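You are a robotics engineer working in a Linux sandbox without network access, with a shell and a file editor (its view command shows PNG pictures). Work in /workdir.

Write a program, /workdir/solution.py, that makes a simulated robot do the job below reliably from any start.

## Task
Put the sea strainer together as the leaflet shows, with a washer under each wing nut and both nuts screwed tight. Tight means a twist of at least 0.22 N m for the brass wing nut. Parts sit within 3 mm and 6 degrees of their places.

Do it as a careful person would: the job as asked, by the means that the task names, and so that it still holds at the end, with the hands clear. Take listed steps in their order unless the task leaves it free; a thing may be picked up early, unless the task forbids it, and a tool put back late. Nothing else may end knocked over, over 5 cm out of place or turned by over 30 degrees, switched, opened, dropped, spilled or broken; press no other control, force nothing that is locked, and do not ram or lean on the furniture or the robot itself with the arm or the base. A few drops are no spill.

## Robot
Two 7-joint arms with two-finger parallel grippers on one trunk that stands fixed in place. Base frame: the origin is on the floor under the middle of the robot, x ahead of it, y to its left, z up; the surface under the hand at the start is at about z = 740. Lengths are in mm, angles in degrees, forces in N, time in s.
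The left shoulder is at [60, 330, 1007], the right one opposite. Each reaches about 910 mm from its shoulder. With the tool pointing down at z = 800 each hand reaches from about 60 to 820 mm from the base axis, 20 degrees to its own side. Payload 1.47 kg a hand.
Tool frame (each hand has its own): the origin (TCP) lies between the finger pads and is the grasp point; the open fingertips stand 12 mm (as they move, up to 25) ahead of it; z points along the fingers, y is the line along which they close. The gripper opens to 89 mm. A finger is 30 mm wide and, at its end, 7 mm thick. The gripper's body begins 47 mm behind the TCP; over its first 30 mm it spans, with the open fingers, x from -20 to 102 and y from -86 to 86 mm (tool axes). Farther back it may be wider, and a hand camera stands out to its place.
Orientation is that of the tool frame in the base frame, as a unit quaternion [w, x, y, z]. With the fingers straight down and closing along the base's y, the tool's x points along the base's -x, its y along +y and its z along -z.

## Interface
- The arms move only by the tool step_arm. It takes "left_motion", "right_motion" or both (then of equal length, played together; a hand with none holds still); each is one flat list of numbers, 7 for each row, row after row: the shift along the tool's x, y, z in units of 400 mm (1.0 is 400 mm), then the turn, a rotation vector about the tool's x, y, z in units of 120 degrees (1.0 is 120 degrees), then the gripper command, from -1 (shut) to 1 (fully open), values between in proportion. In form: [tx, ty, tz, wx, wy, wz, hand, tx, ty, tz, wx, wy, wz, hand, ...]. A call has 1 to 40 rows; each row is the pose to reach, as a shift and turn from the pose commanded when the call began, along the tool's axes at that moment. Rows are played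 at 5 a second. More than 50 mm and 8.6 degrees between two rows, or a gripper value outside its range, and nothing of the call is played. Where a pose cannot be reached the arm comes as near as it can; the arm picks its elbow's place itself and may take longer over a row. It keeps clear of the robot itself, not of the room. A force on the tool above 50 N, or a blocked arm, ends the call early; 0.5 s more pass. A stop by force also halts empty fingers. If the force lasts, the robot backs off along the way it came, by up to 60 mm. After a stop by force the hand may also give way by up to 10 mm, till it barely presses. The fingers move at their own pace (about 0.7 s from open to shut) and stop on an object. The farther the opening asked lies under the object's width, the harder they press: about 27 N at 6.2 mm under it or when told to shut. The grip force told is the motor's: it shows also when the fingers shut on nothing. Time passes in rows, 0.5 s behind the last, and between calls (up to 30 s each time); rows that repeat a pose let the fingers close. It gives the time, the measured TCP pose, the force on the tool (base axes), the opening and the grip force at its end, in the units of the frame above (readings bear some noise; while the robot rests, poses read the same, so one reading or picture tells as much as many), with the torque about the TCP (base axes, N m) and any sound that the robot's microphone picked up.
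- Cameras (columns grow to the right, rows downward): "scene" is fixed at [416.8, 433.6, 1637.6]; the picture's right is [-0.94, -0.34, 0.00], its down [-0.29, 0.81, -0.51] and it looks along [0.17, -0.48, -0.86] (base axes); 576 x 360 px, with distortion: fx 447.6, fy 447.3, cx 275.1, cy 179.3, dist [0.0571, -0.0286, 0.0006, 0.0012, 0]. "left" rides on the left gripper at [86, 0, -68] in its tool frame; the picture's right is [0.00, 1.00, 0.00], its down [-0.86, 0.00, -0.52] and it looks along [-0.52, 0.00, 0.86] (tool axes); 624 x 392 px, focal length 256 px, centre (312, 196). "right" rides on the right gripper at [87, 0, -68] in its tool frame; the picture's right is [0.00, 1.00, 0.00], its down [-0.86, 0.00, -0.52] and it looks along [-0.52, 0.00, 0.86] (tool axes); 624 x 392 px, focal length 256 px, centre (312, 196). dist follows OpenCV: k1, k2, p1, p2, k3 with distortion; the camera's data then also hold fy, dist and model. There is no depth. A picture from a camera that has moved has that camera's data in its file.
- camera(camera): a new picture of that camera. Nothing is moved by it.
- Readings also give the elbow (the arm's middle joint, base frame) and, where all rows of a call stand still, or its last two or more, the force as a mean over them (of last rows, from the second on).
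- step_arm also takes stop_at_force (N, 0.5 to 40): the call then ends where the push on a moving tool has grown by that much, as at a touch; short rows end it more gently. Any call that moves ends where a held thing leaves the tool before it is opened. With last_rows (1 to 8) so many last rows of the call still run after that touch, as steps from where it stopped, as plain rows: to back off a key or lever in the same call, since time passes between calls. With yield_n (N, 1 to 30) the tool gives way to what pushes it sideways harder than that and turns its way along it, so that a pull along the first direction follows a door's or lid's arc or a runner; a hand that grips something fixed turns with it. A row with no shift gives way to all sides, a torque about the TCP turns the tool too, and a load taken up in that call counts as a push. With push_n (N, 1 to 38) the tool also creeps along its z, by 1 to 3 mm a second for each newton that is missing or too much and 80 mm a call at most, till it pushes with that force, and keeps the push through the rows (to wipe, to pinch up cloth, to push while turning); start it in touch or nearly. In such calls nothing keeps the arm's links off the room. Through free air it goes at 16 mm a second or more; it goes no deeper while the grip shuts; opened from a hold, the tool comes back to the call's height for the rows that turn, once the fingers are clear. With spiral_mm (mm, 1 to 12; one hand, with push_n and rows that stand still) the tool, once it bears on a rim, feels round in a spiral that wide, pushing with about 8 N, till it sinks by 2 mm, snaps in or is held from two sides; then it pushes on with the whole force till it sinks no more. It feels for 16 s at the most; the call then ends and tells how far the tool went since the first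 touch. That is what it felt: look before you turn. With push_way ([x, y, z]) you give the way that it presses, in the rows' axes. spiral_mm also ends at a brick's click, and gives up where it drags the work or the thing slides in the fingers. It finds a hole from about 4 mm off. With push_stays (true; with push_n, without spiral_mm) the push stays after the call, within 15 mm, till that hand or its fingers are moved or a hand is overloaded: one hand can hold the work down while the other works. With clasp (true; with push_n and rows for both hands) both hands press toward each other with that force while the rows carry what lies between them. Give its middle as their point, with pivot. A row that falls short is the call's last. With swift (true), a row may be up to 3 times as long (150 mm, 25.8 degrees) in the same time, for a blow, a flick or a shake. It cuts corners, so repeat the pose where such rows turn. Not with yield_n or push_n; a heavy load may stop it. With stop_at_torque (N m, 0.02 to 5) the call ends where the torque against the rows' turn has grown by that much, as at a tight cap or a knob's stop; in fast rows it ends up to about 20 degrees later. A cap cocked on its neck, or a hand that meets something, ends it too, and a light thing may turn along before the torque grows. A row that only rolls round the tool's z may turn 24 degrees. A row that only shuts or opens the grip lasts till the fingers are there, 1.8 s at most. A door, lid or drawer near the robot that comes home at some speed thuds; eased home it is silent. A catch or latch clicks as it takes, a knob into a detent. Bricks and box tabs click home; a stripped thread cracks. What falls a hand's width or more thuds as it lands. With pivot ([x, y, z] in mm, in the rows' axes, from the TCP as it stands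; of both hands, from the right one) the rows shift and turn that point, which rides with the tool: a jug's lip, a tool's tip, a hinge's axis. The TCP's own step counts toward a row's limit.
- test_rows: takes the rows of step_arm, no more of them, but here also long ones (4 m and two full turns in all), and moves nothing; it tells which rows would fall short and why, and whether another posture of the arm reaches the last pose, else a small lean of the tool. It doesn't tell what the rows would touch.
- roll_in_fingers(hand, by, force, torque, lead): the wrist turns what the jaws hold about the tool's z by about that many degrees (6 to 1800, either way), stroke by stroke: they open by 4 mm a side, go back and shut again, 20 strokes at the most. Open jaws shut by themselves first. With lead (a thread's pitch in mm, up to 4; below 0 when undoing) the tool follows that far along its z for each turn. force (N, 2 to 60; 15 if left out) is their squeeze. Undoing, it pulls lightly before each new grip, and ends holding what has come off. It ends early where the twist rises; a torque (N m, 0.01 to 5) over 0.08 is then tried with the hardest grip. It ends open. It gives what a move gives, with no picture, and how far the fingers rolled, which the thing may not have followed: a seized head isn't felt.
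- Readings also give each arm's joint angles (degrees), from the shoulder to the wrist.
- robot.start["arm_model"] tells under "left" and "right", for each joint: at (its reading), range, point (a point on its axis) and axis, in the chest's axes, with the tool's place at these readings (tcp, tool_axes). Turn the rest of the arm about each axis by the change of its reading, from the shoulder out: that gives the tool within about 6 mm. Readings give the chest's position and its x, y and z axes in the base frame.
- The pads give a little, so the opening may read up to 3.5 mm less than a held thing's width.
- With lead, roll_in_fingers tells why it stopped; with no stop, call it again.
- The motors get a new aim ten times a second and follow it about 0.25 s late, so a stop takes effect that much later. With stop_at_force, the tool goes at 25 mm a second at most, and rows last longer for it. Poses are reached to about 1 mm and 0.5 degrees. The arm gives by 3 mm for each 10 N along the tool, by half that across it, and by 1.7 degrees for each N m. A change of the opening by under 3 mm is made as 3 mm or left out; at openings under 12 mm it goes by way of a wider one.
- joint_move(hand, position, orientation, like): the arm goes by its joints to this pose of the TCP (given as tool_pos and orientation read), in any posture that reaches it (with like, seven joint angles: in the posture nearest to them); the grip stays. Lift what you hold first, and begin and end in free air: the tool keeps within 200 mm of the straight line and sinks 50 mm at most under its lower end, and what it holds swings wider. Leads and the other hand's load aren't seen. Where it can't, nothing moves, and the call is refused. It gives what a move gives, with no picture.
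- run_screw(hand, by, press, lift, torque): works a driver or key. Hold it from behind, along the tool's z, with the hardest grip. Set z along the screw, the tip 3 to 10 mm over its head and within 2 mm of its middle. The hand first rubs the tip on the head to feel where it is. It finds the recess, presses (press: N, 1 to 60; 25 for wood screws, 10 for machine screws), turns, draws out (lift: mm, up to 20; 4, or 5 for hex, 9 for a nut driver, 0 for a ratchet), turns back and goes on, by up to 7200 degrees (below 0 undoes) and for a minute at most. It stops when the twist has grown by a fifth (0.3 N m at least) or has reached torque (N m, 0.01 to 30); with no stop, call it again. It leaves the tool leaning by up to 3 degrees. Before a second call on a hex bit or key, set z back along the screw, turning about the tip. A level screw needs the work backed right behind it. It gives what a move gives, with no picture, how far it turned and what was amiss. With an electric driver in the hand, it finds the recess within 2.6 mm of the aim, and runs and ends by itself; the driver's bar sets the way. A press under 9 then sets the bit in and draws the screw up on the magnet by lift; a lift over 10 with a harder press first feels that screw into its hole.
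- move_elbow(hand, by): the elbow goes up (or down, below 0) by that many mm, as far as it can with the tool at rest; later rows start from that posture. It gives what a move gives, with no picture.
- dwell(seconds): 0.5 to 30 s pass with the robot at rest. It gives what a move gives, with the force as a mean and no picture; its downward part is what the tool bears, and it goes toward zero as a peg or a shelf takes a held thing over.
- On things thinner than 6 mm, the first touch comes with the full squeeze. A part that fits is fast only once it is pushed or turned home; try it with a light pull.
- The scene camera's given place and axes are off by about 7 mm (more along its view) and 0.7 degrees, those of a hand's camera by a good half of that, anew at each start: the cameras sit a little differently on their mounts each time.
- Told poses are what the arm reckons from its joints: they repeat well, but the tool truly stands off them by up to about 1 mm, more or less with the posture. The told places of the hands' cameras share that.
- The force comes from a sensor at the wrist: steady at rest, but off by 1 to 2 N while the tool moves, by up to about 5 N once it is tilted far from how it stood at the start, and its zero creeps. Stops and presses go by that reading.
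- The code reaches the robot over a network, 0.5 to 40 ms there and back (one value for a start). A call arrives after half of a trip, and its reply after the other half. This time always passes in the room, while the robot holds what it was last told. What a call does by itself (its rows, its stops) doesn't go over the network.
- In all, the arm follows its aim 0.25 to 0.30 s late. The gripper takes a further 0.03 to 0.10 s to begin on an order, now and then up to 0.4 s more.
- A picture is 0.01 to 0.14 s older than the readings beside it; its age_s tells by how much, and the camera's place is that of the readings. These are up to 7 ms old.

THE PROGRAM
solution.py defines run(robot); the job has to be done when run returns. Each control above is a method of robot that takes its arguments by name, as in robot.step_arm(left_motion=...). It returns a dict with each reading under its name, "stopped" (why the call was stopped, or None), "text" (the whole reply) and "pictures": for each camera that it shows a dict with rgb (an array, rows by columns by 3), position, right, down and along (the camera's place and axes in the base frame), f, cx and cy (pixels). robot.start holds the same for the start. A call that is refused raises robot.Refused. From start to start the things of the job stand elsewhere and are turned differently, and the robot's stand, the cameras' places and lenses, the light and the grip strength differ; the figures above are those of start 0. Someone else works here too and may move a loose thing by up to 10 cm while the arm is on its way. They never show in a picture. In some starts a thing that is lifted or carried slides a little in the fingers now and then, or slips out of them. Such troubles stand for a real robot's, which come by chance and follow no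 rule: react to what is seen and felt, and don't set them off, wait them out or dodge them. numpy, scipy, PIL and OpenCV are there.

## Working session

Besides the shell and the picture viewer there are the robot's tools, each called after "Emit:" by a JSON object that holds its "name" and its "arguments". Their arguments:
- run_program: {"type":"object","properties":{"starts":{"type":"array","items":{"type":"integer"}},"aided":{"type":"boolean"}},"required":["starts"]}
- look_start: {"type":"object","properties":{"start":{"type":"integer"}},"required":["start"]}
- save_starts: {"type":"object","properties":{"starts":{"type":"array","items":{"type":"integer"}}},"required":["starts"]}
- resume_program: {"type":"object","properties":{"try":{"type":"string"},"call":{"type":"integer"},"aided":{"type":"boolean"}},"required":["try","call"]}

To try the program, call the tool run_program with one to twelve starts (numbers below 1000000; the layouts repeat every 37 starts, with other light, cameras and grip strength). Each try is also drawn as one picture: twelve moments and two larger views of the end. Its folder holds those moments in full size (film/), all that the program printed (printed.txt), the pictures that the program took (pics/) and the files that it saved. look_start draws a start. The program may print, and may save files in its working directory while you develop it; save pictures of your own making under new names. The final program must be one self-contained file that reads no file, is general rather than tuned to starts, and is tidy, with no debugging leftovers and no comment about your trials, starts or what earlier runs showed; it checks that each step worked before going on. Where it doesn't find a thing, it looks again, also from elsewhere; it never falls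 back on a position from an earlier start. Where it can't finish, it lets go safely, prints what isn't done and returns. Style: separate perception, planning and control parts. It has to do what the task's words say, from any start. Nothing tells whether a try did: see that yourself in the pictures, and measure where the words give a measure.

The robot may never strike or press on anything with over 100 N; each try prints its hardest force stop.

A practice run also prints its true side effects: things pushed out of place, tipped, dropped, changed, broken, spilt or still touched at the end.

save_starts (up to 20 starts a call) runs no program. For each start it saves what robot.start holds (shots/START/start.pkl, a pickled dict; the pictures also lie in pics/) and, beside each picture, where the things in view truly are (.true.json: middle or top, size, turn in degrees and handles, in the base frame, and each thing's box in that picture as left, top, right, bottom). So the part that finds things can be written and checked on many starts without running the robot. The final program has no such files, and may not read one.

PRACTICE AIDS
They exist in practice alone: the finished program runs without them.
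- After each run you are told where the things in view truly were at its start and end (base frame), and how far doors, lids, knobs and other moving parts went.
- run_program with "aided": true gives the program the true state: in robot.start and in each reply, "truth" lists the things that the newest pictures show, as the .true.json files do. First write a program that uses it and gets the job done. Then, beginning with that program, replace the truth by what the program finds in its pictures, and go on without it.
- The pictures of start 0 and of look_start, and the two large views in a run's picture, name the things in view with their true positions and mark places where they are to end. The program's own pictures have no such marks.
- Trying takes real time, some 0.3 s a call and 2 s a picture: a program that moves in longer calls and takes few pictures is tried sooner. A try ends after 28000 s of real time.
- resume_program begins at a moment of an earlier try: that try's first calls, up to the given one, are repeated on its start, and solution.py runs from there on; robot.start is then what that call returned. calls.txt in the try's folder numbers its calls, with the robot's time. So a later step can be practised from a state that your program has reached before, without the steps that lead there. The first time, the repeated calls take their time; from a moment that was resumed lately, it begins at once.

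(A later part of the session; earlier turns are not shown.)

```bash
cd /workdir; cat src/p1_see.py
```

```text
# ======================================================================================
# Perception: pictures, and models fitted to them
# ======================================================================================

BENCH = ((250.0, 1050.0), (-650.0, 650.0))
HIDDEN = 255

Match = namedtuple("Match", "points pixels normals weights seen support fill ground")
Fit = namedtuple("Fit", "pose score seen ground", defaults=(0.0, 0.0, 0.0))


def on_bench(points):
    (near, far), (right, left) = BENCH
    return (points[..., 0] > near) & (points[..., 0] < far) & (points[..., 1] > right) & (points[..., 1] < left)


def grow(mask, radius):
    disc = cv2.getStructuringElement(cv2.MORPH_ELLIPSE, (2 * radius + 1,) * 2)
    return cv2.dilate(mask.view(np.uint8) if mask.dtype == bool else mask, disc).astype(mask.dtype)


def sample(image, pixels):
    return cv2.remap(image, pixels.astype(np.float32), None, cv2.INTER_LINEAR, borderMode=cv2.BORDER_REPLICATE)


def look_up(image, pixels, outside):
    column, row = np.round(pixels[..., 0]).astype(int), np.round(pixels[..., 1]).astype(int)
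    inside = (column >= 0) & (column < image.shape[1]) & (row >= 0) & (row < image.shape[0])
    return np.where(inside, image[row * inside, column * inside], outside)


def fill_hull(image, pixels, value):
    corners = np.round(np.clip(pixels, -1e4, 1e4) * 16).astype(np.int32)
    cv2.fillConvexPoly(image, cv2.convexHull(corners), value, shift=4)


class Camera:
    """What is learnt about a hand's camera: how it truly sits, and how it sees the bench top."""

    def __init__(self):
        self.correction = np.eye(4)
        self.calibrated = False
        self.table_colour = None


class View:
    """One picture, with a map for each material of how much each pixel looks like it."""

    def __init__(self, picture, camera, tool, gap):
        self.camera, self.tool = camera, tool
        self.rgb = picture["rgb"].astype(np.float32)
        self.size = np.array(self.rgb.shape[1::-1])
        self.focal, self.centre = picture["f"], np.array([picture["cx"], picture["cy"]]) - 0.5
        axes = Rotation.from_matrix(np.array([picture["right"], picture["down"], picture["along"]]).T)
        self.told = pose(axes.as_matrix(), picture["position"])
        self.fingers = self._finger_mask(gap)
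        self._classify()

    @property
    def place(self):
        return self.told @ self.camera.correction

    def project(self, points, place=None):
        local = apply(inverse(self.place if place is None else place), points)
        return local[..., :2] / np.maximum(local[..., 2:], 5.0) * self.focal + self.centre

    def scale(self, point):
        """Pixels to a millimetre at a point."""
        return self.focal / max(apply(inverse(self.place), point)[2], 5.0)

    def meet_level(self, pixels, height):
        """Where the rays through pixels come down to a height."""
        place = self.place
        rays = (pixels - self.centre) / self.focal @ place[:3, :2].T + place[:3, 2]
        return place[:3, 3] + rays * ((height - place[2, 3]) / np.minimum(rays[..., 2], -1e-3))[..., None]

    def _finger_mask(self, gap):
        mask = np.zeros(self.rgb.shape[:2], np.uint8)
        for ranges in finger_boxes(gap) + PALM_BOXES[:1]:
            fill_hull(mask, self.project(apply(self.tool, list(itertools.product(*ranges)))), 1)
        return grow(mask > 0, 3 if self.camera.calibrated else 11)

    def _classify(self):
        red, green, blue = cv2.split(np.log(cv2.GaussianBlur(self.rgb, (0, 0), 0.8) + 8))
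        colour = cv2.merge([red - green, blue - green, green])
        colour -= self._table_colours(colour)
        warmth = 0.45 * colour[..., 0] - 0.89 * colour[..., 1]
        blueness = -colour[..., 0] - 0.45 * colour[..., 1]
        darkness = -colour[..., 2]
        warm = ramp(warmth, 0.06, 0.2)
        blue = ramp(blueness, 0.04, 0.14) * ramp(-warmth, 0.05, 0.15) * (1 - ramp(blueness, 0.5, 0.65))
        steel = ramp(-warmth, 0.025, 0.1) * (1 - ramp(blueness, 0.1, 0.2))
        self.likeness = {BRONZE: warm, BRASS: warm, BLUE: blue, STEEL: steel,
                         BLACK: ramp(darkness, 0.3, 0.8) * (1 - warm),
                         MESH: np.maximum(ramp(darkness, 0.2, 0.45) * (1 - warm) * (1 - blue), steel)}
        self.table = (np.hypot(warmth, blueness) < 0.08) & (darkness < 0.8)
        self.pale = (warmth < -0.08) & (darkness < 0.9)

    def _table_colours(self, colour):
        """The colour that the bare bench top would have at each pixel."""
        coarse = colour[2::4, 2::4]
        pixels = np.dstack(np.meshgrid(np.arange(2, self.size[0], 4), np.arange(2, self.size[1], 4)))
        usable = on_bench(self.meet_level(pixels, TABLE_Z)) & ~self.fingers[2::4, 2::4] & (coarse[..., 2] > 3.8)
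        tint = self.camera.table_colour
        if tint is None:
            counts = np.histogram2d(*coarse[usable][:, :2].T, 50, [(-0.5, 0.5)] * 2)[0]
            counts = cv2.GaussianBlur(counts, (0, 0), 0.8)
            peaks = np.argwhere((counts == grow(counts, 2)) & (counts > 0.3 * counts.max())) * 0.02 - 0.49
            tint = max(peaks, key=lambda peak: peak[0] - 2 * peak[1])
        for radius in (0.1, 0.06, 0.05):
            near = usable & (norm(coarse[..., :2] - tint) < radius)
            if near.sum() > 300:
                tint = np.median(coarse[near][:, :2], axis=0)
        self.camera.table_colour = tint
        level = np.median(coarse[near][:, 2]) if near.any() else np.median(coarse[..., 2])
        weight = (near & (coarse[..., 2] > level - 0.35)).astype(np.float32)
        total = cv2.GaussianBlur(coarse * weight[..., None], (0, 0), 7) + 0.01 * np.float32([*tint, level])
        local = total / (cv2.GaussianBlur(weight, (0, 0), 7)[..., None] + 0.01)
        return cv2.resize(local, tuple(self.size), interpolation=cv2.INTER_LINEAR)


def paint(view, models, corner=(0, 0), size=None, zoom=1.0):
    """Draws (kind, pose) models as the view would see them: 8 * (index + 1) + material at each pixel."""
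    size = view.size if size is None else size
    solids = []
    for index, (kind, place) in enumerate(models):
        shape = SHAPES[kind]
        points = apply(place, shape.points)
        pixels = (view.project(points) - corner) * zoom
        shown = ((np.maximum.reduceat(pixels, shape.starts) > 0).all(1)
                 & (np.minimum.reduceat(pixels, shape.starts) < size).all(1))
        heights = np.add.reduceat(points[:, 2], shape.starts) / shape.counts
        solids += [(heights[i], 8 * (index + 1) + int(shape.materials[i]), pixels[start:start + shape.counts[i]])
                   for i, start in zip(np.flatnonzero(shown), shape.starts[shown])]
    image = np.zeros((size[1], size[0]), np.uint8)
    for _, label, pixels in sorted(solids, key=lambda solid: solid[0]):
        fill_hull(image, pixels, label)
    return image


def outline(view, kind, place):
    """Points round each solid's outline: in the model's frame, in the picture, their normals and materials."""
    shape = SHAPES[kind]
    pixels = view.project(apply(place, shape.points)).clip(-2000, 2000).astype(np.float32)
    hulls = [start + cv2.convexHull(pixels[start:start + count], returnPoints=False)[:, 0]
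             for start, count in zip(shape.starts, shape.counts)]
    first, second = np.concatenate(hulls), np.concatenate([np.roll(hull, -1) for hull in hulls])
    materials = np.repeat(shape.materials, [len(hull) for hull in hulls])
    lengths = norm(pixels[second] - pixels[first])
    ends = np.cumsum(lengths)
    marks = np.arange(0.5, ends[-1], np.clip(np.ptp(pixels, axis=0).max() / 50, 1.0, 3.0))
    side = np.searchsorted(ends, marks)
    share = ((ends[side] - marks) / lengths[side])[:, None]
    points = shape.points[first[side]] * share + shape.points[second[side]] * (1 - share)
    along = unit(pixels[second] - pixels[first])[side]
    return points, view.project(apply(place, points)), np.c_[along[:, 1], -along[:, 0]], materials[side]


def find_edges(view, pixels, normals, materials, reach):
    """For each outline point, the offset to the likeliest edge within reach, and that edge's strength."""
    offsets = np.arange(-reach - 2.5, reach + 2.6, 0.5)
    lines = pixels[:, None] + normals[:, None] * offsets[:, None]
    across = np.c_[-normals[:, 1], normals[:, 0]][:, None]
    colours = sum(sample(view.rgb, lines + across * side) for side in (-0.8, 0, 0.8)) / 3
    step = colours[:, 6:-2] - colours[:, 2:-6]
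    contrast = norm(step) + 2.5 * norm(step - step.mean(2, keepdims=True))
    contrast *= 100 / (colours[:, 4:-4].mean((1, 2))[:, None] + 25)
    likeness = np.zeros(lines.shape[:2], np.float32)
    for material in np.unique(materials):
        likeness[materials == material] = sample(view.likeness[material], lines[materials == material])
    strength = contrast * (0.15 + 0.85 * ramp(likeness[:, :-8] - likeness[:, 8:], -0.05, 0.35))
    offsets = offsets[4:-4]
    before, at, after = contrast[:, :-2], contrast[:, 1:-1], contrast[:, 2:]
    strength = strength[:, 1:-1] * (at >= before) * (at >= after)
    best = np.argmax(np.sqrt(strength) * np.exp(-0.5 * (offsets[1:-1] / reach) ** 2), axis=1)
    before, at, after, strength = (values[np.arange(len(best)), best] for values in (before, at, after, strength))
    return offsets[best + 1] + 0.25 * np.clip((before - after) / (before - 2 * at + after - 1e-6), -1, 1), strength


def match(view, kind, place, others, reach):
    """Pairs the visible outline of a model with edges in the picture; None where too little of it shows."""
    if (apply(inverse(view.place), place[:3, 3])[2]) < 30:
        return None
    points, pixels, normals, materials = outline(view, kind, place)
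    corner, far = np.maximum(pixels.min(0) - 5, 0), np.minimum(pixels.max(0) + 5, view.size - 1)
    if (far - corner < 8).any():
        return None
    zoom = np.clip(330 / (far - corner).max(), 1.5, 4.0)
    size = np.ceil((far - corner) * zoom).astype(int)
    labels = paint(view, [(kind, place)] + others, corner, size, zoom)
    to_view = np.array([[1 / zoom, 0, corner[0]], [0, 1 / zoom, corner[1]]])

    def window(image):
        return cv2.warpAffine(image, to_view, tuple(size), flags=cv2.WARP_INVERSE_MAP | cv2.INTER_LINEAR)

    labels[window(view.fingers.view(np.uint8)) > 0] = HIDDEN
    inner, outer, beyond = (look_up(labels, (pixels + normals * offset - corner) * zoom, HIDDEN)
                            for offset in (-0.7, 1.0, 2.0))
    clear = (inner == 8 + materials) & (pixels > 3).all(1) & (pixels < view.size - 4).all(1)
    for label in (outer, beyond):
        clear &= (label != HIDDEN) & (label % 8 != materials)
    if clear.sum() < 12:
        return None
    areas = {material: labels == 8 + material for material in np.unique(materials)}
    area = sum(mask.sum() for mask in areas.values())
    fill = sum(window(view.likeness[material])[mask].sum() for material, mask in areas.items()) / area
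    low = pixels.min(0)
    whole = paint(view, [(kind, place)], low, np.full(2, 100), 98 / np.ptp(pixels, axis=0).max())
    seen = area / zoom ** 2 / (np.count_nonzero(whole) * (np.ptp(pixels, axis=0).max() / 98) ** 2)
    around = look_up(view.table, (pixels + 4 * normals)[clear & (beyond == 0)], False)
    points, pixels, normals = points[clear], pixels[clear], normals[clear]
    offsets, strength = find_edges(view, pixels, normals, materials[clear], reach)
    weights = ramp(strength, 4, 25)
    tolerance = 0.7 + 0.45 * view.scale(place[:3, 3])
    support = np.mean(ramp(strength, 4, 12) * np.exp(-0.5 * (offsets / tolerance) ** 2))
    return Match(points, pixels + normals * offsets[:, None], normals, weights, min(seen, 1.0), support, fill,
                 around.mean() if len(around) else 1.0)


def misses(view, found, place, camera_place=None):
    return ((view.project(apply(place, found.points), camera_place) - found.pixels) * found.normals).sum(1)


def robust_step(residuals, values, spreads, weights, width):
    """One linearised step of a robust least-squares fit whose values are expected near zero."""
    base = residuals(values)
    slopes = np.array([(residuals(values + 0.01 * axis) - base) / 0.01 for axis in np.eye(len(values))]).T
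    prior, change = 2.0 / np.asarray(spreads, float) ** 2, np.zeros(len(values))
    for _ in range(5):
        left = base + slopes @ change
        trust = weights / (1 + (left / width) ** 2)
        change -= np.linalg.solve(slopes.T @ (slopes * trust[:, None]) + np.diag(prior),
                                  slopes.T @ (trust * left) + prior * (values + change))
    return values + change


def score_of(found):
    return found.support * ramp(found.fill, 0.15, 0.6)


def fit(views, kind, guess, spreads, others, reach=5.0, axes=np.eye(4)):
    """Fits a model's pose to views; spreads tell how far it may shift and turn along the given axes."""
    frame = pose(axes[:3, :3], apply(guess, SHAPES[kind].middle))
    local = inverse(frame) @ guess

    def placed(values):
        return frame @ shift(*values[:3]) @ turn(*values[3:]) @ local

    values = np.zeros(6)
    for width in np.geomspace(max(reach, 2.0), 2.0, 2 + int(np.sqrt(3 * reach))):
        pairs = [(view, match(view, kind, placed(values), others, width)) for view in views]
        pairs = [(view, found) for view, found in pairs if found]
        if not pairs:
            return Fit(guess)
        values = robust_step(lambda trial: np.concatenate([misses(view, found, placed(trial)) for view, found in pairs]),
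                             values, spreads, np.concatenate([found.weights for _, found in pairs]), width / 2.5)
    finals = [found for found in (match(view, kind, placed(values), others, 2.5) for view in views) if found]
    if not finals:
        return Fit(guess)
    seen = [found.seen for found in finals]
    score = np.average([score_of(found) for found in finals], weights=seen)
    return Fit(placed(values), score, max(seen), max(found.ground for found in finals))


def calibrate(views, body, others):
    """Finds how a camera truly sits on its hand, from views of the body; returns the body's pose."""
    camera = views[0].camera
    body = pose(body[:3, :3], (*body[:2, 3], TABLE_Z))

    def placed(values):
        return shift(*values[6:9]) @ body @ turn(z=values[9]), shift(*values[:3]) @ turn(*values[3:6])

    starts = [fit([view], "body", body, (8, 8, 4, 1, 1, 3), others, 12.0) for view in views]
    pairs = [(view, match(view, "body", start.pose, others, 2.0)) for view, start in zip(views, starts)]
    values = np.zeros(10)
    for width in (6.0, 3.0, 2.0, 2.0):
        pairs = [(view, found) for view, found in pairs if found and found.support > 0.3]
        if len(pairs) < 2:
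            return None

        def residuals(trial):
            place, correction = placed(trial)
            return np.concatenate([misses(view, found, place, view.told @ correction) for view, found in pairs])

        values = robust_step(residuals, values, (1.5, 1.5, 1.5, 0.2, 0.2, 0.2, 10, 10, 0.15, 5),
                             np.concatenate([found.weights for _, found in pairs]), width / 2.5)
        place, camera.correction = placed(values)
        pairs = [(view, match(view, "body", place, others, 3.0)) for view, _ in pairs]
    camera.calibrated = True
    return place


def lying(kind, attitude):
    """The pose of a part at rest on the level z = 0 in an attitude, with its middle over the origin."""
    points = apply(attitude, SHAPES[kind].points)
    return shift(*-apply(attitude, SHAPES[kind].middle)[:2], -points[:, 2].min()) @ attitude


def resting_poses(kind, attitudes, period):
    return [turn(z=yaw) @ lying(kind, attitude) for attitude in attitudes for yaw in np.arange(0, period, 12.0)]


RESTING = {
    "body": resting_poses("body", [turn()], 360),
    "yoke": resting_poses("yoke", [turn()], 180),
    "lid": resting_poses("lid", [turn(), turn(x=180)], 1) + resting_poses("lid", [turn(x=132)], 360),
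    "basket": resting_poses("basket", [turn()], 180) + resting_poses("basket", [turn(x=87), turn(x=87) @ turn(z=90)], 360),
    "seal": resting_poses("seal", [turn()], 1),
    "nut": resting_poses("nut", [turn(x=tip) @ turn(z=roll) for tip, roll in
                                 ((90, 0), (90, 21), (90, -21), (121, 0))], 360)
    + resting_poses("nut", [turn()], 180),
    "washer": resting_poses("washer", [turn()], 1),
}
MAIN_MATERIAL = {"body": BRONZE, "yoke": BRONZE, "lid": BLUE, "basket": MESH, "seal": BLACK, "nut": BRASS,
                 "washer": STEEL}
LOOSE_SPREADS = {"body": (10, 10, 2, 0.3, 0.3, 10), "yoke": (10, 10, 4, 4, 4, 10), "lid": (10, 10, 2, 2, 2, 0.01),
                 "basket": (10, 10, 1, 1, 1, 25), "seal": (10, 10, 4, 4, 4, 0.01), "nut": (6, 6, 1, 5, 5, 10),
                 "washer": (6, 6, 2, 1.5, 1.5, 0.01)}


def patches(view, kind, covered, height):
    """The places of patches of a part's colour and about its size that no known thing accounts for."""
    radius = SHAPES[kind].radius
    mask = (view.likeness[MAIN_MATERIAL[kind]] > 0.5) & ~covered
    if kind == "basket":
        mask = (view.likeness[STEEL] > 0.8) & ~covered
    count, _, stats, _ = cv2.connectedComponentsWithStats(grow(mask, 1).view(np.uint8))
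    for left, top, width, depth, area in stats[1:]:
        point = view.meet_level(np.array([left + width / 2, top + depth / 2]), height)
        span = 2 * radius * view.scale(point)
        if on_bench(point) and span > 11 and 0.35 * span < max(width, depth) < 2.2 * span and area > 0.05 * span ** 2:
            yield point


def accounted_for(view, models):
    return view.fingers | grow(paint(view, models) > 0, 2 if view.camera.calibrated else 5)


def best_resting_poses(view, kind, covered, point, level):
    """The resting poses near a point whose silhouettes cover the most of the part's colour."""
    shape = SHAPES[kind]
    zoom = 20 / (shape.radius * view.scale(point))
    corner = view.project(point) - 48 / zoom
    evidence = np.where(covered, 0, 2 * view.likeness[MAIN_MATERIAL[kind]] - 1).astype(np.float32)
    evidence = cv2.warpAffine(evidence, np.array([[zoom, 0, -corner[0] * zoom], [0, zoom, -corner[1] * zoom]]), (97, 97))
    ranked = []
    for resting in RESTING[kind]:
        place = shift(*point[:2], level) @ resting
        stencil = paint(view, [(kind, place)], corner + 16 / zoom, (65, 65), zoom) > 0
        _, cover, _, at = cv2.minMaxLoc(cv2.matchTemplate(evidence, stencil.astype(np.float32), cv2.TM_CCORR))
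        moved = view.meet_level(view.project(point) + (np.array(at) - 16) / zoom, point[2]) - point
        if cover > 0.1 * stencil.sum():
            ranked.append((cover, shift(*moved) @ place))
    ranked.sort(key=lambda entry: -entry[0])
    chosen = []
    for _, place in ranked:
        if all(norm(rotation_vector(inverse(place) @ other)) > 19 for other in chosen):
            chosen.append(place)
        if len(chosen) == {"nut": 5, "basket": 4}.get(kind, 2):
            break
    return chosen


def search(view, kind, others, level=TABLE_Z, wanted=lambda point: True):
    """All fits of a part that may be resting on a level in this view, the best first."""
    covered = accounted_for(view, others)
    height = level + (55.0 if kind == "basket" else apply(RESTING[kind][0], SHAPES[kind].middle)[2])
    fits = []
    for point in filter(wanted, patches(view, kind, covered, height)):
        reach = np.clip(0.12 * SHAPES[kind].radius * view.scale(point), 3, 8)
        tries = [fit([view], kind, guess, LOOSE_SPREADS[kind], others, reach)
                 for guess in best_resting_poses(view, kind, covered, point, level)]
        fits += sorted(tries, key=lambda found: -found.score * found.seen ** 0.25)[:1]
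    return sorted(fits, key=lambda found: -found.score)
```

```bash
cd /workdir; cat src/p2_world.py
```

```text
# ======================================================================================
# Perception: what is known of the bench
# ======================================================================================

LOOSE, HELD, SEATED = "loose", "held", "seated"
GRID_CORNER, GRID_SHAPE, GRID_CELL = np.array([170.0, -750.0]), (200, 300), 5.0
FOUND_SCORE, KEPT_SCORE = 0.58, 0.45


class Ground:
    """An upper bound on the height of unknown things, cut down along each ray that runs free."""

    LEVELS = (0, 12, 25, 45, 70, 100, 135, 170, 205, 240)
    TALLEST = 275.0

    def __init__(self):
        self.cells = GRID_CORNER + GRID_CELL * (np.dstack(np.indices(GRID_SHAPE)) + 0.5)
        self.height = np.full(GRID_SHAPE, self.TALLEST, np.float32)
        self.viewed = np.zeros(GRID_SHAPE, bool)
        self.bare_looks = np.zeros(GRID_SHAPE)
        self.marked_looks = np.zeros(GRID_SHAPE)

    @property
    def smooth(self):
        """Where the top is bare and shows no edge of a rest or the like."""
        return (self.bare_looks > 0) & (self.marked_looks <= 0.2 * self.bare_looks)

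    def carve(self, view, models):
        known = np.zeros(view.fingers.shape, np.uint8)
        for kind, place in models:
            fill_hull(known, view.project(apply(place, SHAPES[kind].points)), 1)
        known = grow(known > 0, 4)
        table = self._large_patches(view.table | known, 4000)
        tall = self._hulls(self._large_patches(view.pale & ~known & ~view.fingers, 1200))
        bench = np.zeros(table.shape, np.uint8)
        if table.any():
            fill_hull(bench, cv2.findNonZero((table & ~view.fingers).view(np.uint8))[:, 0], 1)
        free = ~grow(~(table | ((bench == 0) & ~grow(tall, 6))) | view.fingers, 1)
        for level in self.LEVELS:
            unsure = self.height > level
            pixels = view.project(np.c_[self.cells[unsure], np.full(unsure.sum(), TABLE_Z + level)])
            self.height[unsure] = np.where(look_up(free, pixels, False), level, self.height[unsure])
        points = np.dstack([self.cells, np.full(GRID_SHAPE, TABLE_Z)])
        pixels = view.project(points)
        self.viewed |= look_up(~view.fingers, pixels, False)
        bare = look_up(view.table & table & ~grow(known | view.fingers, 5), pixels, False)
        bare &= norm(points - view.place[:3, 3]) < 2 * view.focal
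        self.bare_looks += bare
        self.marked_looks += bare & look_up(self._marks(view), pixels, False)

    @staticmethod
    def _large_patches(mask, area):
        mask = grow(~grow(~mask, 1), 1)
        _, labels, stats, _ = cv2.connectedComponentsWithStats(mask.view(np.uint8))
        return mask & (stats[:, cv2.CC_STAT_AREA] > area)[labels]

    @staticmethod
    def _hulls(mask):
        filled = np.zeros(mask.shape, np.uint8)
        for contour in cv2.findContours(grow(mask, 2).view(np.uint8), cv2.RETR_EXTERNAL, cv2.CHAIN_APPROX_SIMPLE)[0]:
            fill_hull(filled, contour[:, 0], 1)
        return filled > 0

    @staticmethod
    def _marks(view):
        shade = np.log(view.rgb.mean(2) + 8)
        detail = abs(cv2.GaussianBlur(shade, (0, 0), 1.0) - cv2.GaussianBlur(shade, (0, 0), 2.5))
        return grow(detail > max(0.012, 7 * np.median(detail)), 2)


class Part:
    """A loose part of the strainer; its pose is None while its place is not known."""

    def __init__(self, kind):
        self.kind, self.state = kind, LOOSE
        self.pose, self.score, self.views = None, 0.0, []
        self.last_place = None
        self.failed_grips = []
        self.stud = None

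    @property
    def middle(self):
        return apply(self.pose, SHAPES[self.kind].middle)

    def put(self, place, score=1.0, views=()):
        self.pose, self.score, self.views = place, score, list(views)
        self.last_place = self.middle

    def forget(self):
        self.state, self.pose, self.views = LOOSE, None, []


class World:
    """The body, the parts and the ground, kept up to date with every view."""

    def __init__(self):
        self.cameras = {hand: Camera() for hand in HANDS}
        self.ground = Ground()
        self.body, self.body_rating = None, 0.0
        self.parts = [Part(kind) for kind in ("yoke", "lid", "basket", "seal", "nut", "nut", "washer", "washer")]
        self.ruled_out = []

    def models(self, skip=None):
        known = [(part.kind, part.pose) for part in self.parts if part.pose is not None and part is not skip]
        return known if self.body is None else [("body", self.body)] + known

    def seat(self, kind, stud=None, body=None):
        """Where a part belongs; stud is +1 or -1 for the parts that go on a stud."""
        return (self.body if body is None else body) @ shift(0, (stud or 0) * STUD_Y, SEAT_HEIGHT[kind])

    def seated(self, kind, stud=None):
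        return next((part for part in self.parts if (part.kind, part.state, part.stud) == (kind, SEATED, stud)), None)

    def by_body(self, point, within=105.0):
        return norm(point[:2] - self.body[:2, 3]) < within

    def spot_body(self, view):
        """Takes the body's pose from this view if it shows it better than any before."""
        for found in search(view, "body", []):
            if found.score * found.seen > max(self.body_rating, 0.12) and found.ground > 0.4:
                self.body, self.body_rating = found.pose, found.score * found.seen
        self.ground.carve(view, self.models())

    def body_in(self, view):
        """The body's pose as this view shows it, which takes out the small errors of the arm's posture."""
        found = fit([view], "body", self.body, (0.8, 0.8, 0.3, 0.01, 0.01, 0.3), self.models()[1:], 4.0)
        return found.pose if found.score > 0.35 else self.body

    def update(self, view):
        for part in self.parts:
            if part.state == LOOSE and part.pose is not None:
                self._follow(part, view)
        for kind in dict.fromkeys(part.kind for part in self.parts):
            self._discover(kind, view)
        self.ground.carve(view, self.models())

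    def _follow(self, part, view):
        """Refines a known part's pose, or gives the part up for lost where the view shows it is not there."""
        kind, others, middle = part.kind, self.models(part), part.middle
        here = match(view, kind, part.pose, others, 3.0)
        scale = view.scale(middle)
        if here is None or here.seen < 0.45 or scale < 0.45:
            return
        best_scale = max((earlier.scale(middle) for earlier in part.views), default=0.0)
        if scale < 0.6 * best_scale:
            if here.fill < 0.08 and here.seen > 0.8 and scale > 0.7:
                part.forget()
            return
        level = max(apply(part.pose, SHAPES[kind].points)[:, 2].min(), TABLE_Z)
        guesses = [part.pose] + best_resting_poses(view, kind, accounted_for(view, others), middle, level)
        reach = np.clip(4 * scale, 3, 8)
        fits = sorted((fit([view], kind, guess, LOOSE_SPREADS[kind], others, reach) for guess in guesses),
                      key=lambda found: -found.score * found.seen ** 0.25)
        if fits[0].score < KEPT_SCORE:
            if here.seen > 0.65 or here.fill < 0.15:
                self.ruled_out.append((kind, middle, scale))
                part.forget()
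            return
        views = sorted(part.views[-5:], key=lambda earlier: -earlier.scale(middle))[:2] + [view]
        if len(views) > 1:
            joint = max((fit(views, kind, found.pose, LOOSE_SPREADS[kind], others, 3.0) for found in fits[:3]),
                        key=lambda found: found.score)
            if fit([view], kind, joint.pose, (0.3,) * 6, others, 2.0).score > fits[0].score - 0.08:
                part.put(joint.pose, joint.score, part.views + [view])
                return
        part.put(fits[0].pose, fits[0].score, [view])

    def _discover(self, kind, view):
        """Searches the view for parts of a kind that are missing or were only poorly seen."""
        def open_parts():
            return sorted((part for part in self.parts if part.kind == kind and part.state == LOOSE
                           and (part.pose is None or part.score < 0.7)), key=lambda part: part.pose is not None)

        def plausible(point):
            return not any(ruled == kind and norm(point[:2] - place[:2]) < 25 and view.scale(point) < 0.7 * scale
                           for ruled, place, scale in self.ruled_out)

        if not open_parts():
            return
        others = self.models()
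        fits = [found for found in search(view, kind, others, wanted=plausible) if found.ground > 0.5]
        if any(part.last_place is not None for part in open_parts()):
            for level in {80.0, SEAT_HEIGHT[kind], SEAT_HEIGHT[kind] + 18}:
                fits += search(view, kind, others, TABLE_Z + level, lambda point: self.by_body(point) and plausible(point))
        taken = []
        for found in sorted(fits, key=lambda found: -found.score):
            middle = apply(found.pose, SHAPES[kind].middle)
            if (found.score < FOUND_SCORE or found.seen < 0.55 or not open_parts()
                    or any(norm(view.project(middle) - pixel) < 12 for pixel in taken)):
                continue
            part = open_parts()[0]
            if part.pose is None or found.score > part.score + 0.15:
                part.put(found.pose, found.score, [view])
                taken.append(view.project(middle))

    def in_hand(self, part, view, grip):
        """Fits a held part, which is expected at the pose grip in the tool's frame."""
        others, spreads = self.models(part), (3.0, 0.5, 1.0, 1.0, 5.0, 3.0)
        pads = shift(z=20.0)

        def attempt(change):
            guess = view.tool @ pads @ change @ inverse(pads) @ grip
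            return fit([view], part.kind, guess, spreads, others, 7.0, view.tool)

        best = attempt(np.eye(4))
        if best.score < 0.7:
            changes = [shift(x=x, z=z) for x, z in ((6, 0), (-6, 0), (0, 4), (12, 0), (-12, 0))]
            changes += [turn(y=angle) for angle in (12, -12, 28, -28)]
            if part.kind == "nut":
                changes += [turn(x=angle) for angle in (25, -25, 70, -70, 110, -110)]
            other = max(map(attempt, changes), key=lambda found: found.score)
            best = other if other.score > best.score + 0.05 else best
        return best

    def on_seat(self, part, views, guess):
        """Fits a part that was let go on the body; returns the fit and its pose in its seat's frame."""
        body = self.body_in(views[-1])
        spreads = (2.0, 2.0, 2.0, 2.0, 2.0, 5.0)
        if part.stud:
            spreads = (0.4, 0.4, 3.0, 2.0, 2.0, 15.0)
        found = fit(views, part.kind, body @ inverse(self.body) @ guess, spreads, self.models(part), 6.0)
        return found, inverse(self.seat(part.kind, part.stud, body)) @ found.pose
```

```bash
cd /workdir; cat src/p3_plan.py
```

```text
# ======================================================================================
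# Planning: reach, room, grips and ways
# ======================================================================================

SIDE = {"left": 1.0, "right": -1.0}
SHOULDER = {hand: np.array([60.0, 330.0 * side, 1007.0]) for hand, side in SIDE.items()}
UPPER_ARM, FOREARM, WRIST_OFFSET, WRIST_TO_TCP = 297.7, 351.1, 76.0, 246.8
LONGEST_STRETCH = UPPER_ARM + FOREARM - 5.0
ROLL_RANGE = (15.0, 325.0)
DOWN = pose(np.diag([-1.0, 1.0, -1.0]))
FULLY_OPEN = 89.0

# A way to take a part, in its own frame: the point between the pads, the line along which they close,
# how far the tips go past that point, and the openings on the part and on the way to it.
Pinch = namedtuple("Pinch", "point across depth width opening may_seat", defaults=(True,))
Plan = namedtuple("Plan", "hand part tool pinch seats cost")


def wrist_of(hand, tools):
    """The wrist's centre for tool poses, when the arm is to be stretched least."""
    axis = tools[..., :3, 2]
    on_axis = tools[..., :3, 3] - WRIST_TO_TCP * axis
    back = SHOULDER[hand] - on_axis
    return on_axis + WRIST_OFFSET * unit(back - axis * (back * axis).sum(-1)[..., None])


def outward(hand, tools):
    """The bearing of the wrist from the shoulder."""
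    way = tools[..., :3, 3] - WRIST_TO_TCP * tools[..., :3, 2] - SHOULDER[hand]
    return np.degrees(np.arctan2(way[..., 1], way[..., 0]))


def heading_of(tools):
    """How far tools are turned about the upright, their lean left aside."""
    x, z = tools[..., :3, 0], tools[..., :3, 2]
    level = x + (x[..., 2] / (1 - z[..., 2]))[..., None] * (z - UP)
    return np.degrees(np.arctan2(-level[..., 1], -level[..., 0]))


def roll_of(hand, tools):
    """The turn of the wrist's last joint; at 0 the camera stands toward the shoulder."""
    return (SIDE[hand] * (heading_of(tools) - outward(hand, tools)) + 10) % 360 - 10


def tool_pose(hand, point, roll, lean=0.0, back=0.0):
    """A tool that points at a point from some way back, leaning toward its shoulder."""
    way = bearing(np.asarray(point) - SHOULDER[hand])
    return shift(*point) @ turn(z=way) @ turn(y=-lean) @ turn(z=SIDE[hand] * roll) @ DOWN @ shift(z=-back)


def strain(hand, tools):
    """How awkward tool poses are for an arm; infinite where it cannot take them."""
    stretch = norm(wrist_of(hand, tools) - SHOULDER[hand])
    way, axis, roll = np.radians(outward(hand, tools)), tools[..., :3, 2], roll_of(hand, tools)
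    ahead = np.degrees(np.arcsin(np.clip(axis[..., 0] * np.cos(way) + axis[..., 1] * np.sin(way), -1, 1)))
    aside = np.degrees(np.arcsin(np.clip(abs(axis[..., 1] * np.cos(way) - axis[..., 0] * np.sin(way)), 0, 1)))
    spare_roll = np.minimum(roll - ROLL_RANGE[0], ROLL_RANGE[1] - roll) - 0.5 * aside
    across = np.maximum(-SIDE[hand] * np.degrees(way) - 50, 0)
    cost = (25 * ramp(stretch, LONGEST_STRETCH - 45, LONGEST_STRETCH) + 10 * ramp(-stretch, -300, -210)
            + 6 * ramp(-spare_roll, -25, 0) + 0.4 * np.maximum(aside - 20, 0) + 0.3 * np.maximum(-ahead - 15, 0) + across)
    return np.where((stretch < LONGEST_STRETCH) & (stretch > 200) & (spare_roll > 0) & (across < 22), cost, np.inf)


def lean_of(tools):
    return np.degrees(np.arccos(np.clip(-tools[..., 2, 2], -1, 1)))


def box_points(boxes, spacing):
    """Points all over the faces of boxes."""
    clouds = []
    for ranges in boxes:
        axes = [np.linspace(a, b, int(np.ceil(abs(b - a) / spacing)) + 1) for a, b in ranges]
        grid = np.stack(np.meshgrid(*axes, indexing="ij"), -1)
        inner = np.zeros(grid.shape[:3], bool)
        inner[1:-1, 1:-1, 1:-1] = True
        clouds.append(grid[~inner])
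    return np.vstack(clouds)


class Space:
    """The heights of all that a hand must keep clear of, as it stands now."""

    CELL = GRID_CELL / 2

    def __init__(self, world, skip=None):
        unknown = np.where(world.ground.height > 30, world.ground.height, 0)
        self.arm_heights = self._finer(grow(unknown * world.ground.viewed, 12))
        heights = np.zeros(self.arm_heights.shape, np.float32)
        solids = [points[start:start + count] for kind, place in world.models(skip)
                  for points in [apply(place, SHAPES[kind].points)]
                  for start, count in zip(SHAPES[kind].starts, SHAPES[kind].counts)]
        for points in sorted(solids, key=lambda points: points[:, 2].max()):
            fill_hull(heights, ((points[:, :2] - GRID_CORNER) / self.CELL - 0.5)[:, ::-1], points[:, 2].max() - TABLE_Z)
        self.heights = np.maximum(heights, self._finer(grow(unknown, 1)))
        self.near_heights, self.wide_heights = grow(self.heights, 1), grow(self.heights, 3)

    @staticmethod
    def _finer(image):
        return cv2.resize(image, None, fx=2, fy=2, interpolation=cv2.INTER_NEAREST)

    def _over(self, heights, points, outside):
        cells = ((points[..., :2] - GRID_CORNER) / self.CELL - 0.5)[..., ::-1]
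        return (points[..., 2] - TABLE_Z - look_up(heights, cells, outside)).min(-1)

    def clearance(self, hand, tools, gap, load=None, snug=False):
        """How far each tool pose could sink before the hand, its arm or its load met something."""
        def carried(points):
            return points @ np.swapaxes(tools[..., :3, :3], -1, -2) + tools[..., None, :3, 3]

        boxes = finger_boxes(gap)
        tips = box_points(boxes[:2] + boxes[4:6], 6.0)
        rest = box_points(boxes[2:4] + boxes[6:] + PALM_BOXES, 13.0)
        room = np.minimum(self._over(self.heights if snug else self.near_heights, carried(tips), Ground.TALLEST),
                          self._over(self.near_heights if snug else self.wide_heights, carried(rest), Ground.TALLEST) - 4)
        if load is not None:
            room = np.minimum(room, self._over(self.wide_heights, carried(load), Ground.TALLEST))
        wrist = wrist_of(hand, tools)
        back = SHOULDER[hand] - wrist
        stretch, back = norm(back)[..., None], unit(back)
        along = np.minimum((stretch ** 2 + FOREARM ** 2 - UPPER_ARM ** 2) / (2 * stretch), FOREARM)
        forearm = back * along + unit(UP - back * back[..., 2:]) * np.sqrt(FOREARM ** 2 - along ** 2)
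        links = np.concatenate([wrist[..., None, :] + forearm[..., None, :] * np.linspace(0, 0.8, 6)[:, None],
                                carried(np.array([(0, 0, -200.0), (0, 0, -260.0)]))], axis=-2)
        return np.minimum(room, self._over(self.arm_heights, links, 0.0) - 58)


def route(hand, start, start_roll, goal, space, gap, load=None, margin=18.0):
    """The legs of a way over all obstacles: straight up, across, straight down. None if there is none."""
    ends = (start, goal)
    leans = [swing(-UP, tool[:3, 2]) for tool in ends]
    rolls = (start_roll, roll_of(hand, goal))
    headings = [outward(hand, tool) + SIDE[hand] * roll for tool, roll in zip(ends, rolls)]
    length = max(norm(goal[:3, 3] - start[:3, 3]), 1.5 * abs(headings[1] - headings[0]), 2 * norm(leans[1] - leans[0]))
    shares = np.linspace(0, 1, int(length / 10) + 2)

    def between(pair, share):
        return pair[0] + (pair[1] - pair[0]) * share

    tools = np.array([shift(*between((start[:3, 3], goal[:3, 3]), share)) @ turn(*between(leans, share))
                      @ turn(z=between(headings, share)) @ DOWN for share in shares])
    for _ in range(3):
        lifts = np.maximum(margin - space.clearance(hand, tools, gap, load), 0)
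        lifts = (lifts - 12.0 * abs(np.subtract.outer(*[np.arange(len(tools))] * 2))).max(1)
        tools[:, 2, 3] += np.minimum(np.maximum.accumulate(lifts), np.maximum.accumulate(lifts[::-1])[::-1])
        way = wrist_of(hand, tools) - SHOULDER[hand]
        excess = norm(way[:, :2]) - np.sqrt(np.maximum((LONGEST_STRETCH + 3) ** 2 - way[:, 2] ** 2, 0))
        if excess.max() < 0.5:
            return [[tools[0]], list(tools[1:]), [goal]]
        if excess[-1] > 3 or excess[0] > 8:
            return None
        tools[:, :2, 3] -= unit(way[:, :2]) * np.maximum(excess, 0)[:, None]
    return None


def viewpoints(hand, point, distance, space, roll, aside=0.0):
    """Tool poses from which the hand's camera sees a point, the handiest and nearest to a roll first."""
    rolls = np.clip(roll + np.arange(-300, 301, 30.0), ROLL_RANGE[0] + 12, ROLL_RANGE[1] - 12)
    options = [(turned, lean) for turned in np.unique(rolls) for lean in (0, 10, 20, 32, 45)]
    tools = np.array([tool_pose(hand, point, turned, lean, distance) @ shift(y=aside) for turned, lean in options])
    lifts = np.maximum(20 - space.clearance(hand, tools, FULLY_OPEN), 0)
    tools[:, 2, 3] += lifts
    costs = strain(hand, tools) + 0.25 * lifts + [0.6 * lean + 0.25 * abs(turned - roll) for turned, lean in options]
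    return [(costs[i], tools[i]) for i in np.argsort(costs) if np.isfinite(costs[i])]


def pinches(kind, place):
    x, y = np.eye(3)[:2]
    compass = [turn(z=angle)[:3, 0] for angle in range(0, 360, 15)]
    upright = tilt(place) < 35
    level = compass[:12] if tilt(place) > 165 else [unit(np.cross(UP, place[2, :3]))]
    if kind == "basket":
        return ([Pinch((0, 0, 78), x, 9.0, 8.0, 32.0)] if upright
                else [Pinch((0, 0, 30), way, 9.0, 61.0, 89.0, False) for way in level])
    if kind == "seal":
        return [Pinch(40.5 * way + (0, 0, 2.4), way, 2.6, 10.5, 29.0) for way in compass]
    if kind == "lid":
        return ([Pinch((0, 0, 24), way, 8.0, 50.0, 70.0) for way in compass[:12]] if upright
                else [Pinch((0, 0, 3.5), way, 3.0, 64.0, 84.0, False) for way in level])
    if kind == "yoke":
        return ([Pinch((0, 0, 4), x, 3.3, 70.0, 89.0)]
                + [Pinch((0, side * 52, 4), y, 3.3, 56.0, 72.0, False) for side in (1, -1)]
                + [Pinch((0, side * 50, 4), x, 3.3, 24.0, 44.0, False) for side in (1, -1)])
    if kind == "washer":
        return [Pinch((0, 0, 1), way, 4.8, 23.5, 36.0) for way in compass[:12]]
    if upright:
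        return [Pinch((0, 0, 6), y, 3.5, 17.5, 34.0)]
    return [Pinch((0, 0, 17), unit(x - place[2, :3] * place[2, 0]), 7.0, 38.6, 54.0, False)]


def grips(kind, place):
    """Tool poses that pinch a part, leaning about the closing line by several angles, with their pinches."""
    floor = {"lid": 14.0}.get(kind, -5.0 if kind == "washer" else 0.0) if tilt(place) < 35 else -100.0
    leans = (0,) if kind == "washer" else (0, 8, -8, 16, -16, 25, -25, 35, -35)
    for pinch in pinches(kind, place):
        across, point = place[:3, :3] @ pinch.across, apply(place, pinch.point)
        down = -place[:3, 2] if tilt(place) < 25 else -UP
        down = unit(down - across * np.dot(down, across))
        if abs(across[2]) > 0.42:
            continue
        tip = tip_reach(pinch.width)
        corners = np.array([(x, y * (pinch.width / 2 + 4), tip) for x in (15, -15) for y in (1, -1)])
        for way, lean in itertools.product((across, -across), leans):
            tool = pose(np.c_[np.cross(way, down), way, down], point) @ turn(y=lean)
            tool = tool @ shift(x=np.clip(0.45 * lean, -9, 9), z=pinch.depth - tip)
            lowest = apply(tool, corners)
            sunk = max(floor - apply(inverse(place), lowest)[:, 2].min(), TABLE_Z - lowest[:, 2].min(), 0)
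            yield shift(z=sunk) @ tool, pinch


def seat_tools(world, kind, stud, grip, hand):
    """The tool poses that put a held part on its seat, in every way that it may sit, and their costs."""
    seat = world.seat(kind, stud)
    yaws = (0, 180) if kind in ("basket", "yoke") else range(0, 360, 15)
    leans = (0, 2, 4, 6, 8) if stud else (0,)
    way = turn(z=bearing(seat[:3, 3] - SHOULDER[hand]) + 90)[:3, 0]
    options = list(itertools.product(leans, yaws))
    tools = np.array([turn_about(seat[:3, 3], -lean * way) @ seat @ turn(z=yaw) for lean, yaw in options]) @ inverse(grip)
    tools = shift(z=RELEASE_HEIGHT.get(kind, 0.0)) @ tools
    hover = shift(z=HOVER_HEIGHT - SEAT_HEIGHT[kind] - RELEASE_HEIGHT.get(kind, 0.0))
    costs = np.maximum(strain(hand, tools), strain(hand, hover @ tools)) + [12.0 * lean for lean, _ in options]
    if kind == "nut":
        costs += 0.2 * np.maximum(abs(roll_of(hand, tools) - stroke_rolls(hand)[0]) - 20, 0)
    if kind == "washer":
        costs += 25 * abs(tools[:, :3, 1] @ seat[:3, 1])
    return tools, costs


HOVER_HEIGHT = STUD_TOP + 10.0
RELEASE_HEIGHT = {"seal": 4.0, "washer": 7.0, "nut": 6.0}


def stroke_rolls(hand):
    """The rolls between which a hand turns a nut clockwise by half a turn."""
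    return (70.0, 250.0) if hand == "right" else (270.0, 90.0)


def best_seat_tool(world, space, kind, stud, grip, gap, hand, extra=lambda tools: 0.0):
    tools, costs = seat_tools(world, kind, stud, grip, hand)
    costs = costs + extra(tools)
    order = [i for i in np.argsort(costs)[:24] if np.isfinite(costs[i])]
    if order:
        for i, room in zip(order, space.clearance(hand, tools[order], gap, snug=True)):
            if room > -3.0:
                return tools[i], costs[i]
    return None, np.inf


def shortfall(grip):
    """By how much a held part falls short of upright when the hand leans over as far as it can."""
    down = -grip[:3, 2]
    lean = np.degrees(np.arccos(np.clip(down[2], -1, 1)))
    return max(lean - (58.0 if down[0] < 0 else 34.0), 0.0)


def plans(world, part, stud, hand_cost):
    """Ways to take a part, the best first; hand_cost rates tool poses by how far a hand has to go."""
    kind, space = part.kind, Space(world, part)
    options = list(grips(kind, part.pose))
    if not options:
        return []
    tools = np.array([tool for tool, _ in options])
    standing = tilt(part.pose) < 35
    base = (0.5 if standing else 0.15) * np.degrees(np.arccos(np.clip(
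        -tools[:, :3, 2] @ (part.pose[:3, 2] if standing else UP), -1, 1))) + 0.1 * lean_of(tools)
    if kind == "washer" and part.pose[2, 3] > TABLE_Z + 4:
        base += 60 * abs(tools[:, :3, 1] @ world.body[:3, 0])
    for failed in part.failed_grips:
        base += 30 * (norm(tools[:, :3, 3] - failed[:3, 3]) < 12) * (abs(tools[:, :3, 1] @ failed[:3, 1]) > 0.93)
    ranked = []
    for hand in HANDS:
        costs = base + np.maximum(strain(hand, tools), strain(hand, shift(z=45) @ tools)) + hand_cost(hand, tools)
        ranked += [(costs[i], hand, i) for i in np.flatnonzero(np.isfinite(costs))]
    found = []
    for cost, hand, i in sorted(ranked):
        if len(found) >= 4 and cost > sorted(plan.cost for plan in found)[1]:
            break
        tool, pinch = options[i]
        if space.clearance(hand, tool, pinch.opening) < -2.5:
            cost += 25
            if space.clearance(hand, tool, pinch.width + 9, snug=True) < -2.5:
                continue
            pinch = pinch._replace(opening=pinch.width + 9)
        grip, seat_cost = inverse(tool) @ part.pose, np.inf
        if pinch.may_seat:
            seat_cost = best_seat_tool(world, space, kind, stud, grip, pinch.width + 10, hand)[1]
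        detour = 90 + 20 * (standing and not pinch.may_seat) + 0.8 * shortfall(grip) + 60 * (shortfall(grip) > 33)
        found.append(Plan(hand, part, tool, pinch, np.isfinite(seat_cost), cost + min(seat_cost, 89) if
                          np.isfinite(seat_cost) else cost + detour))
    return sorted(found, key=lambda plan: plan.cost)


def seating_hand(world, kind, stud):
    """The hand that is nearer to a part's seat."""
    return min(HANDS, key=lambda hand: norm(world.seat(kind, stud)[:3, 3] - SHOULDER[hand]))


def free_spots(world, space, part, hand, next_hand):
    """Bare places on the bench for a held part, handy for this hand and for the one that takes it next."""
    busy = ~world.ground.smooth | (space.heights[::2, ::2] > 0)
    busy = cv2.medianBlur(busy.view(np.uint8), 3)
    room = cv2.distanceTransform(1 - busy, cv2.DIST_L2, 5)[::4, ::4] * GRID_CELL - SHAPES[part.kind].radius
    spots = world.ground.cells[::4, ::4]
    costs = 0.8 * np.maximum(50 - room, 0) + 0.04 * norm(spots - part.middle[:2])
    for user in (hand, next_hand):
        costs += 0.25 * np.maximum(abs(norm(spots - SHOULDER[user][:2]) - 530) - 90, 0)
    costs[room < 8] = np.inf
    chosen = []
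    while len(chosen) < 14 and np.isfinite(costs.min()):
        best = np.unravel_index(costs.argmin(), costs.shape)
        chosen.append((costs[best], spots[best]))
        costs[norm(spots - spots[best]) < 45] = np.inf
    return chosen


def set_down_tools(world, part, stud, grip, gap, hand):
    """Tool poses that stand a held part on a free spot as upright as can be, the best first."""
    kind, space = part.kind, Space(world, part)
    next_hand = seating_hand(world, kind, stud)
    load = apply(grip, SHAPES[kind].points)
    lowest = np.vstack([load, box_points(finger_boxes(gap)[::4], 40.0)])
    righting = swing(UP, -grip[:3, 2])
    full = norm(righting)
    leans = [full] if full < 20 else [lean for lean in (full, 58.0, 52.0, 45.0, 34.0, 20.0, 0.0) if lean <= min(full, 58)]
    tools, costs = [], []
    for lean, yaw in itertools.product(leans, range(0, 360, 20)):
        attitude = turn(z=yaw) @ DOWN @ turn(*(-unit(righting) * lean))
        place = attitude @ grip
        attitude = shift(*-apply(place, SHAPES[kind].middle)[:2], TABLE_Z - apply(attitude, lowest)[:, 2].min()) @ attitude
        cost = 0.9 * (full - lean) + 0.1 * lean + 40 * (full - lean > 33)
        if kind == "yoke":
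            cost += 15 * abs(place[:3, 1] @ world.body[:3, 0])
        tools.append(attitude)
        costs.append(cost)
    ranked = []
    for spot_cost, spot in free_spots(world, space, part, hand, next_hand):
        there = shift(*spot) @ np.array(tools)
        total = spot_cost + np.array(costs) + np.maximum(strain(hand, there), strain(hand, shift(z=50) @ there))
        ranked += [(total[i], there[i]) for i in np.flatnonzero(np.isfinite(total))]
    ranked.sort(key=lambda entry: entry[0])
    return (tool for _, tool in ranked if space.clearance(hand, tool, min(gap + 16, FULLY_OPEN)) > -2.5)


def fork_tool(hand, nut, roll):
    """The tool over a nut, its tips beside the wings, with the least lean that lets the arm reach; or None."""
    tips = nut[:3, 3] + (0, 0, 14.0)
    for lean in np.arange(0, 12.1, 1.0):
        tool = tool_pose(hand, tips, roll, lean, tip_reach(13.0))
        if np.isfinite(strain(hand, shift(z=14) @ tool)):
            return tool
    return None
```

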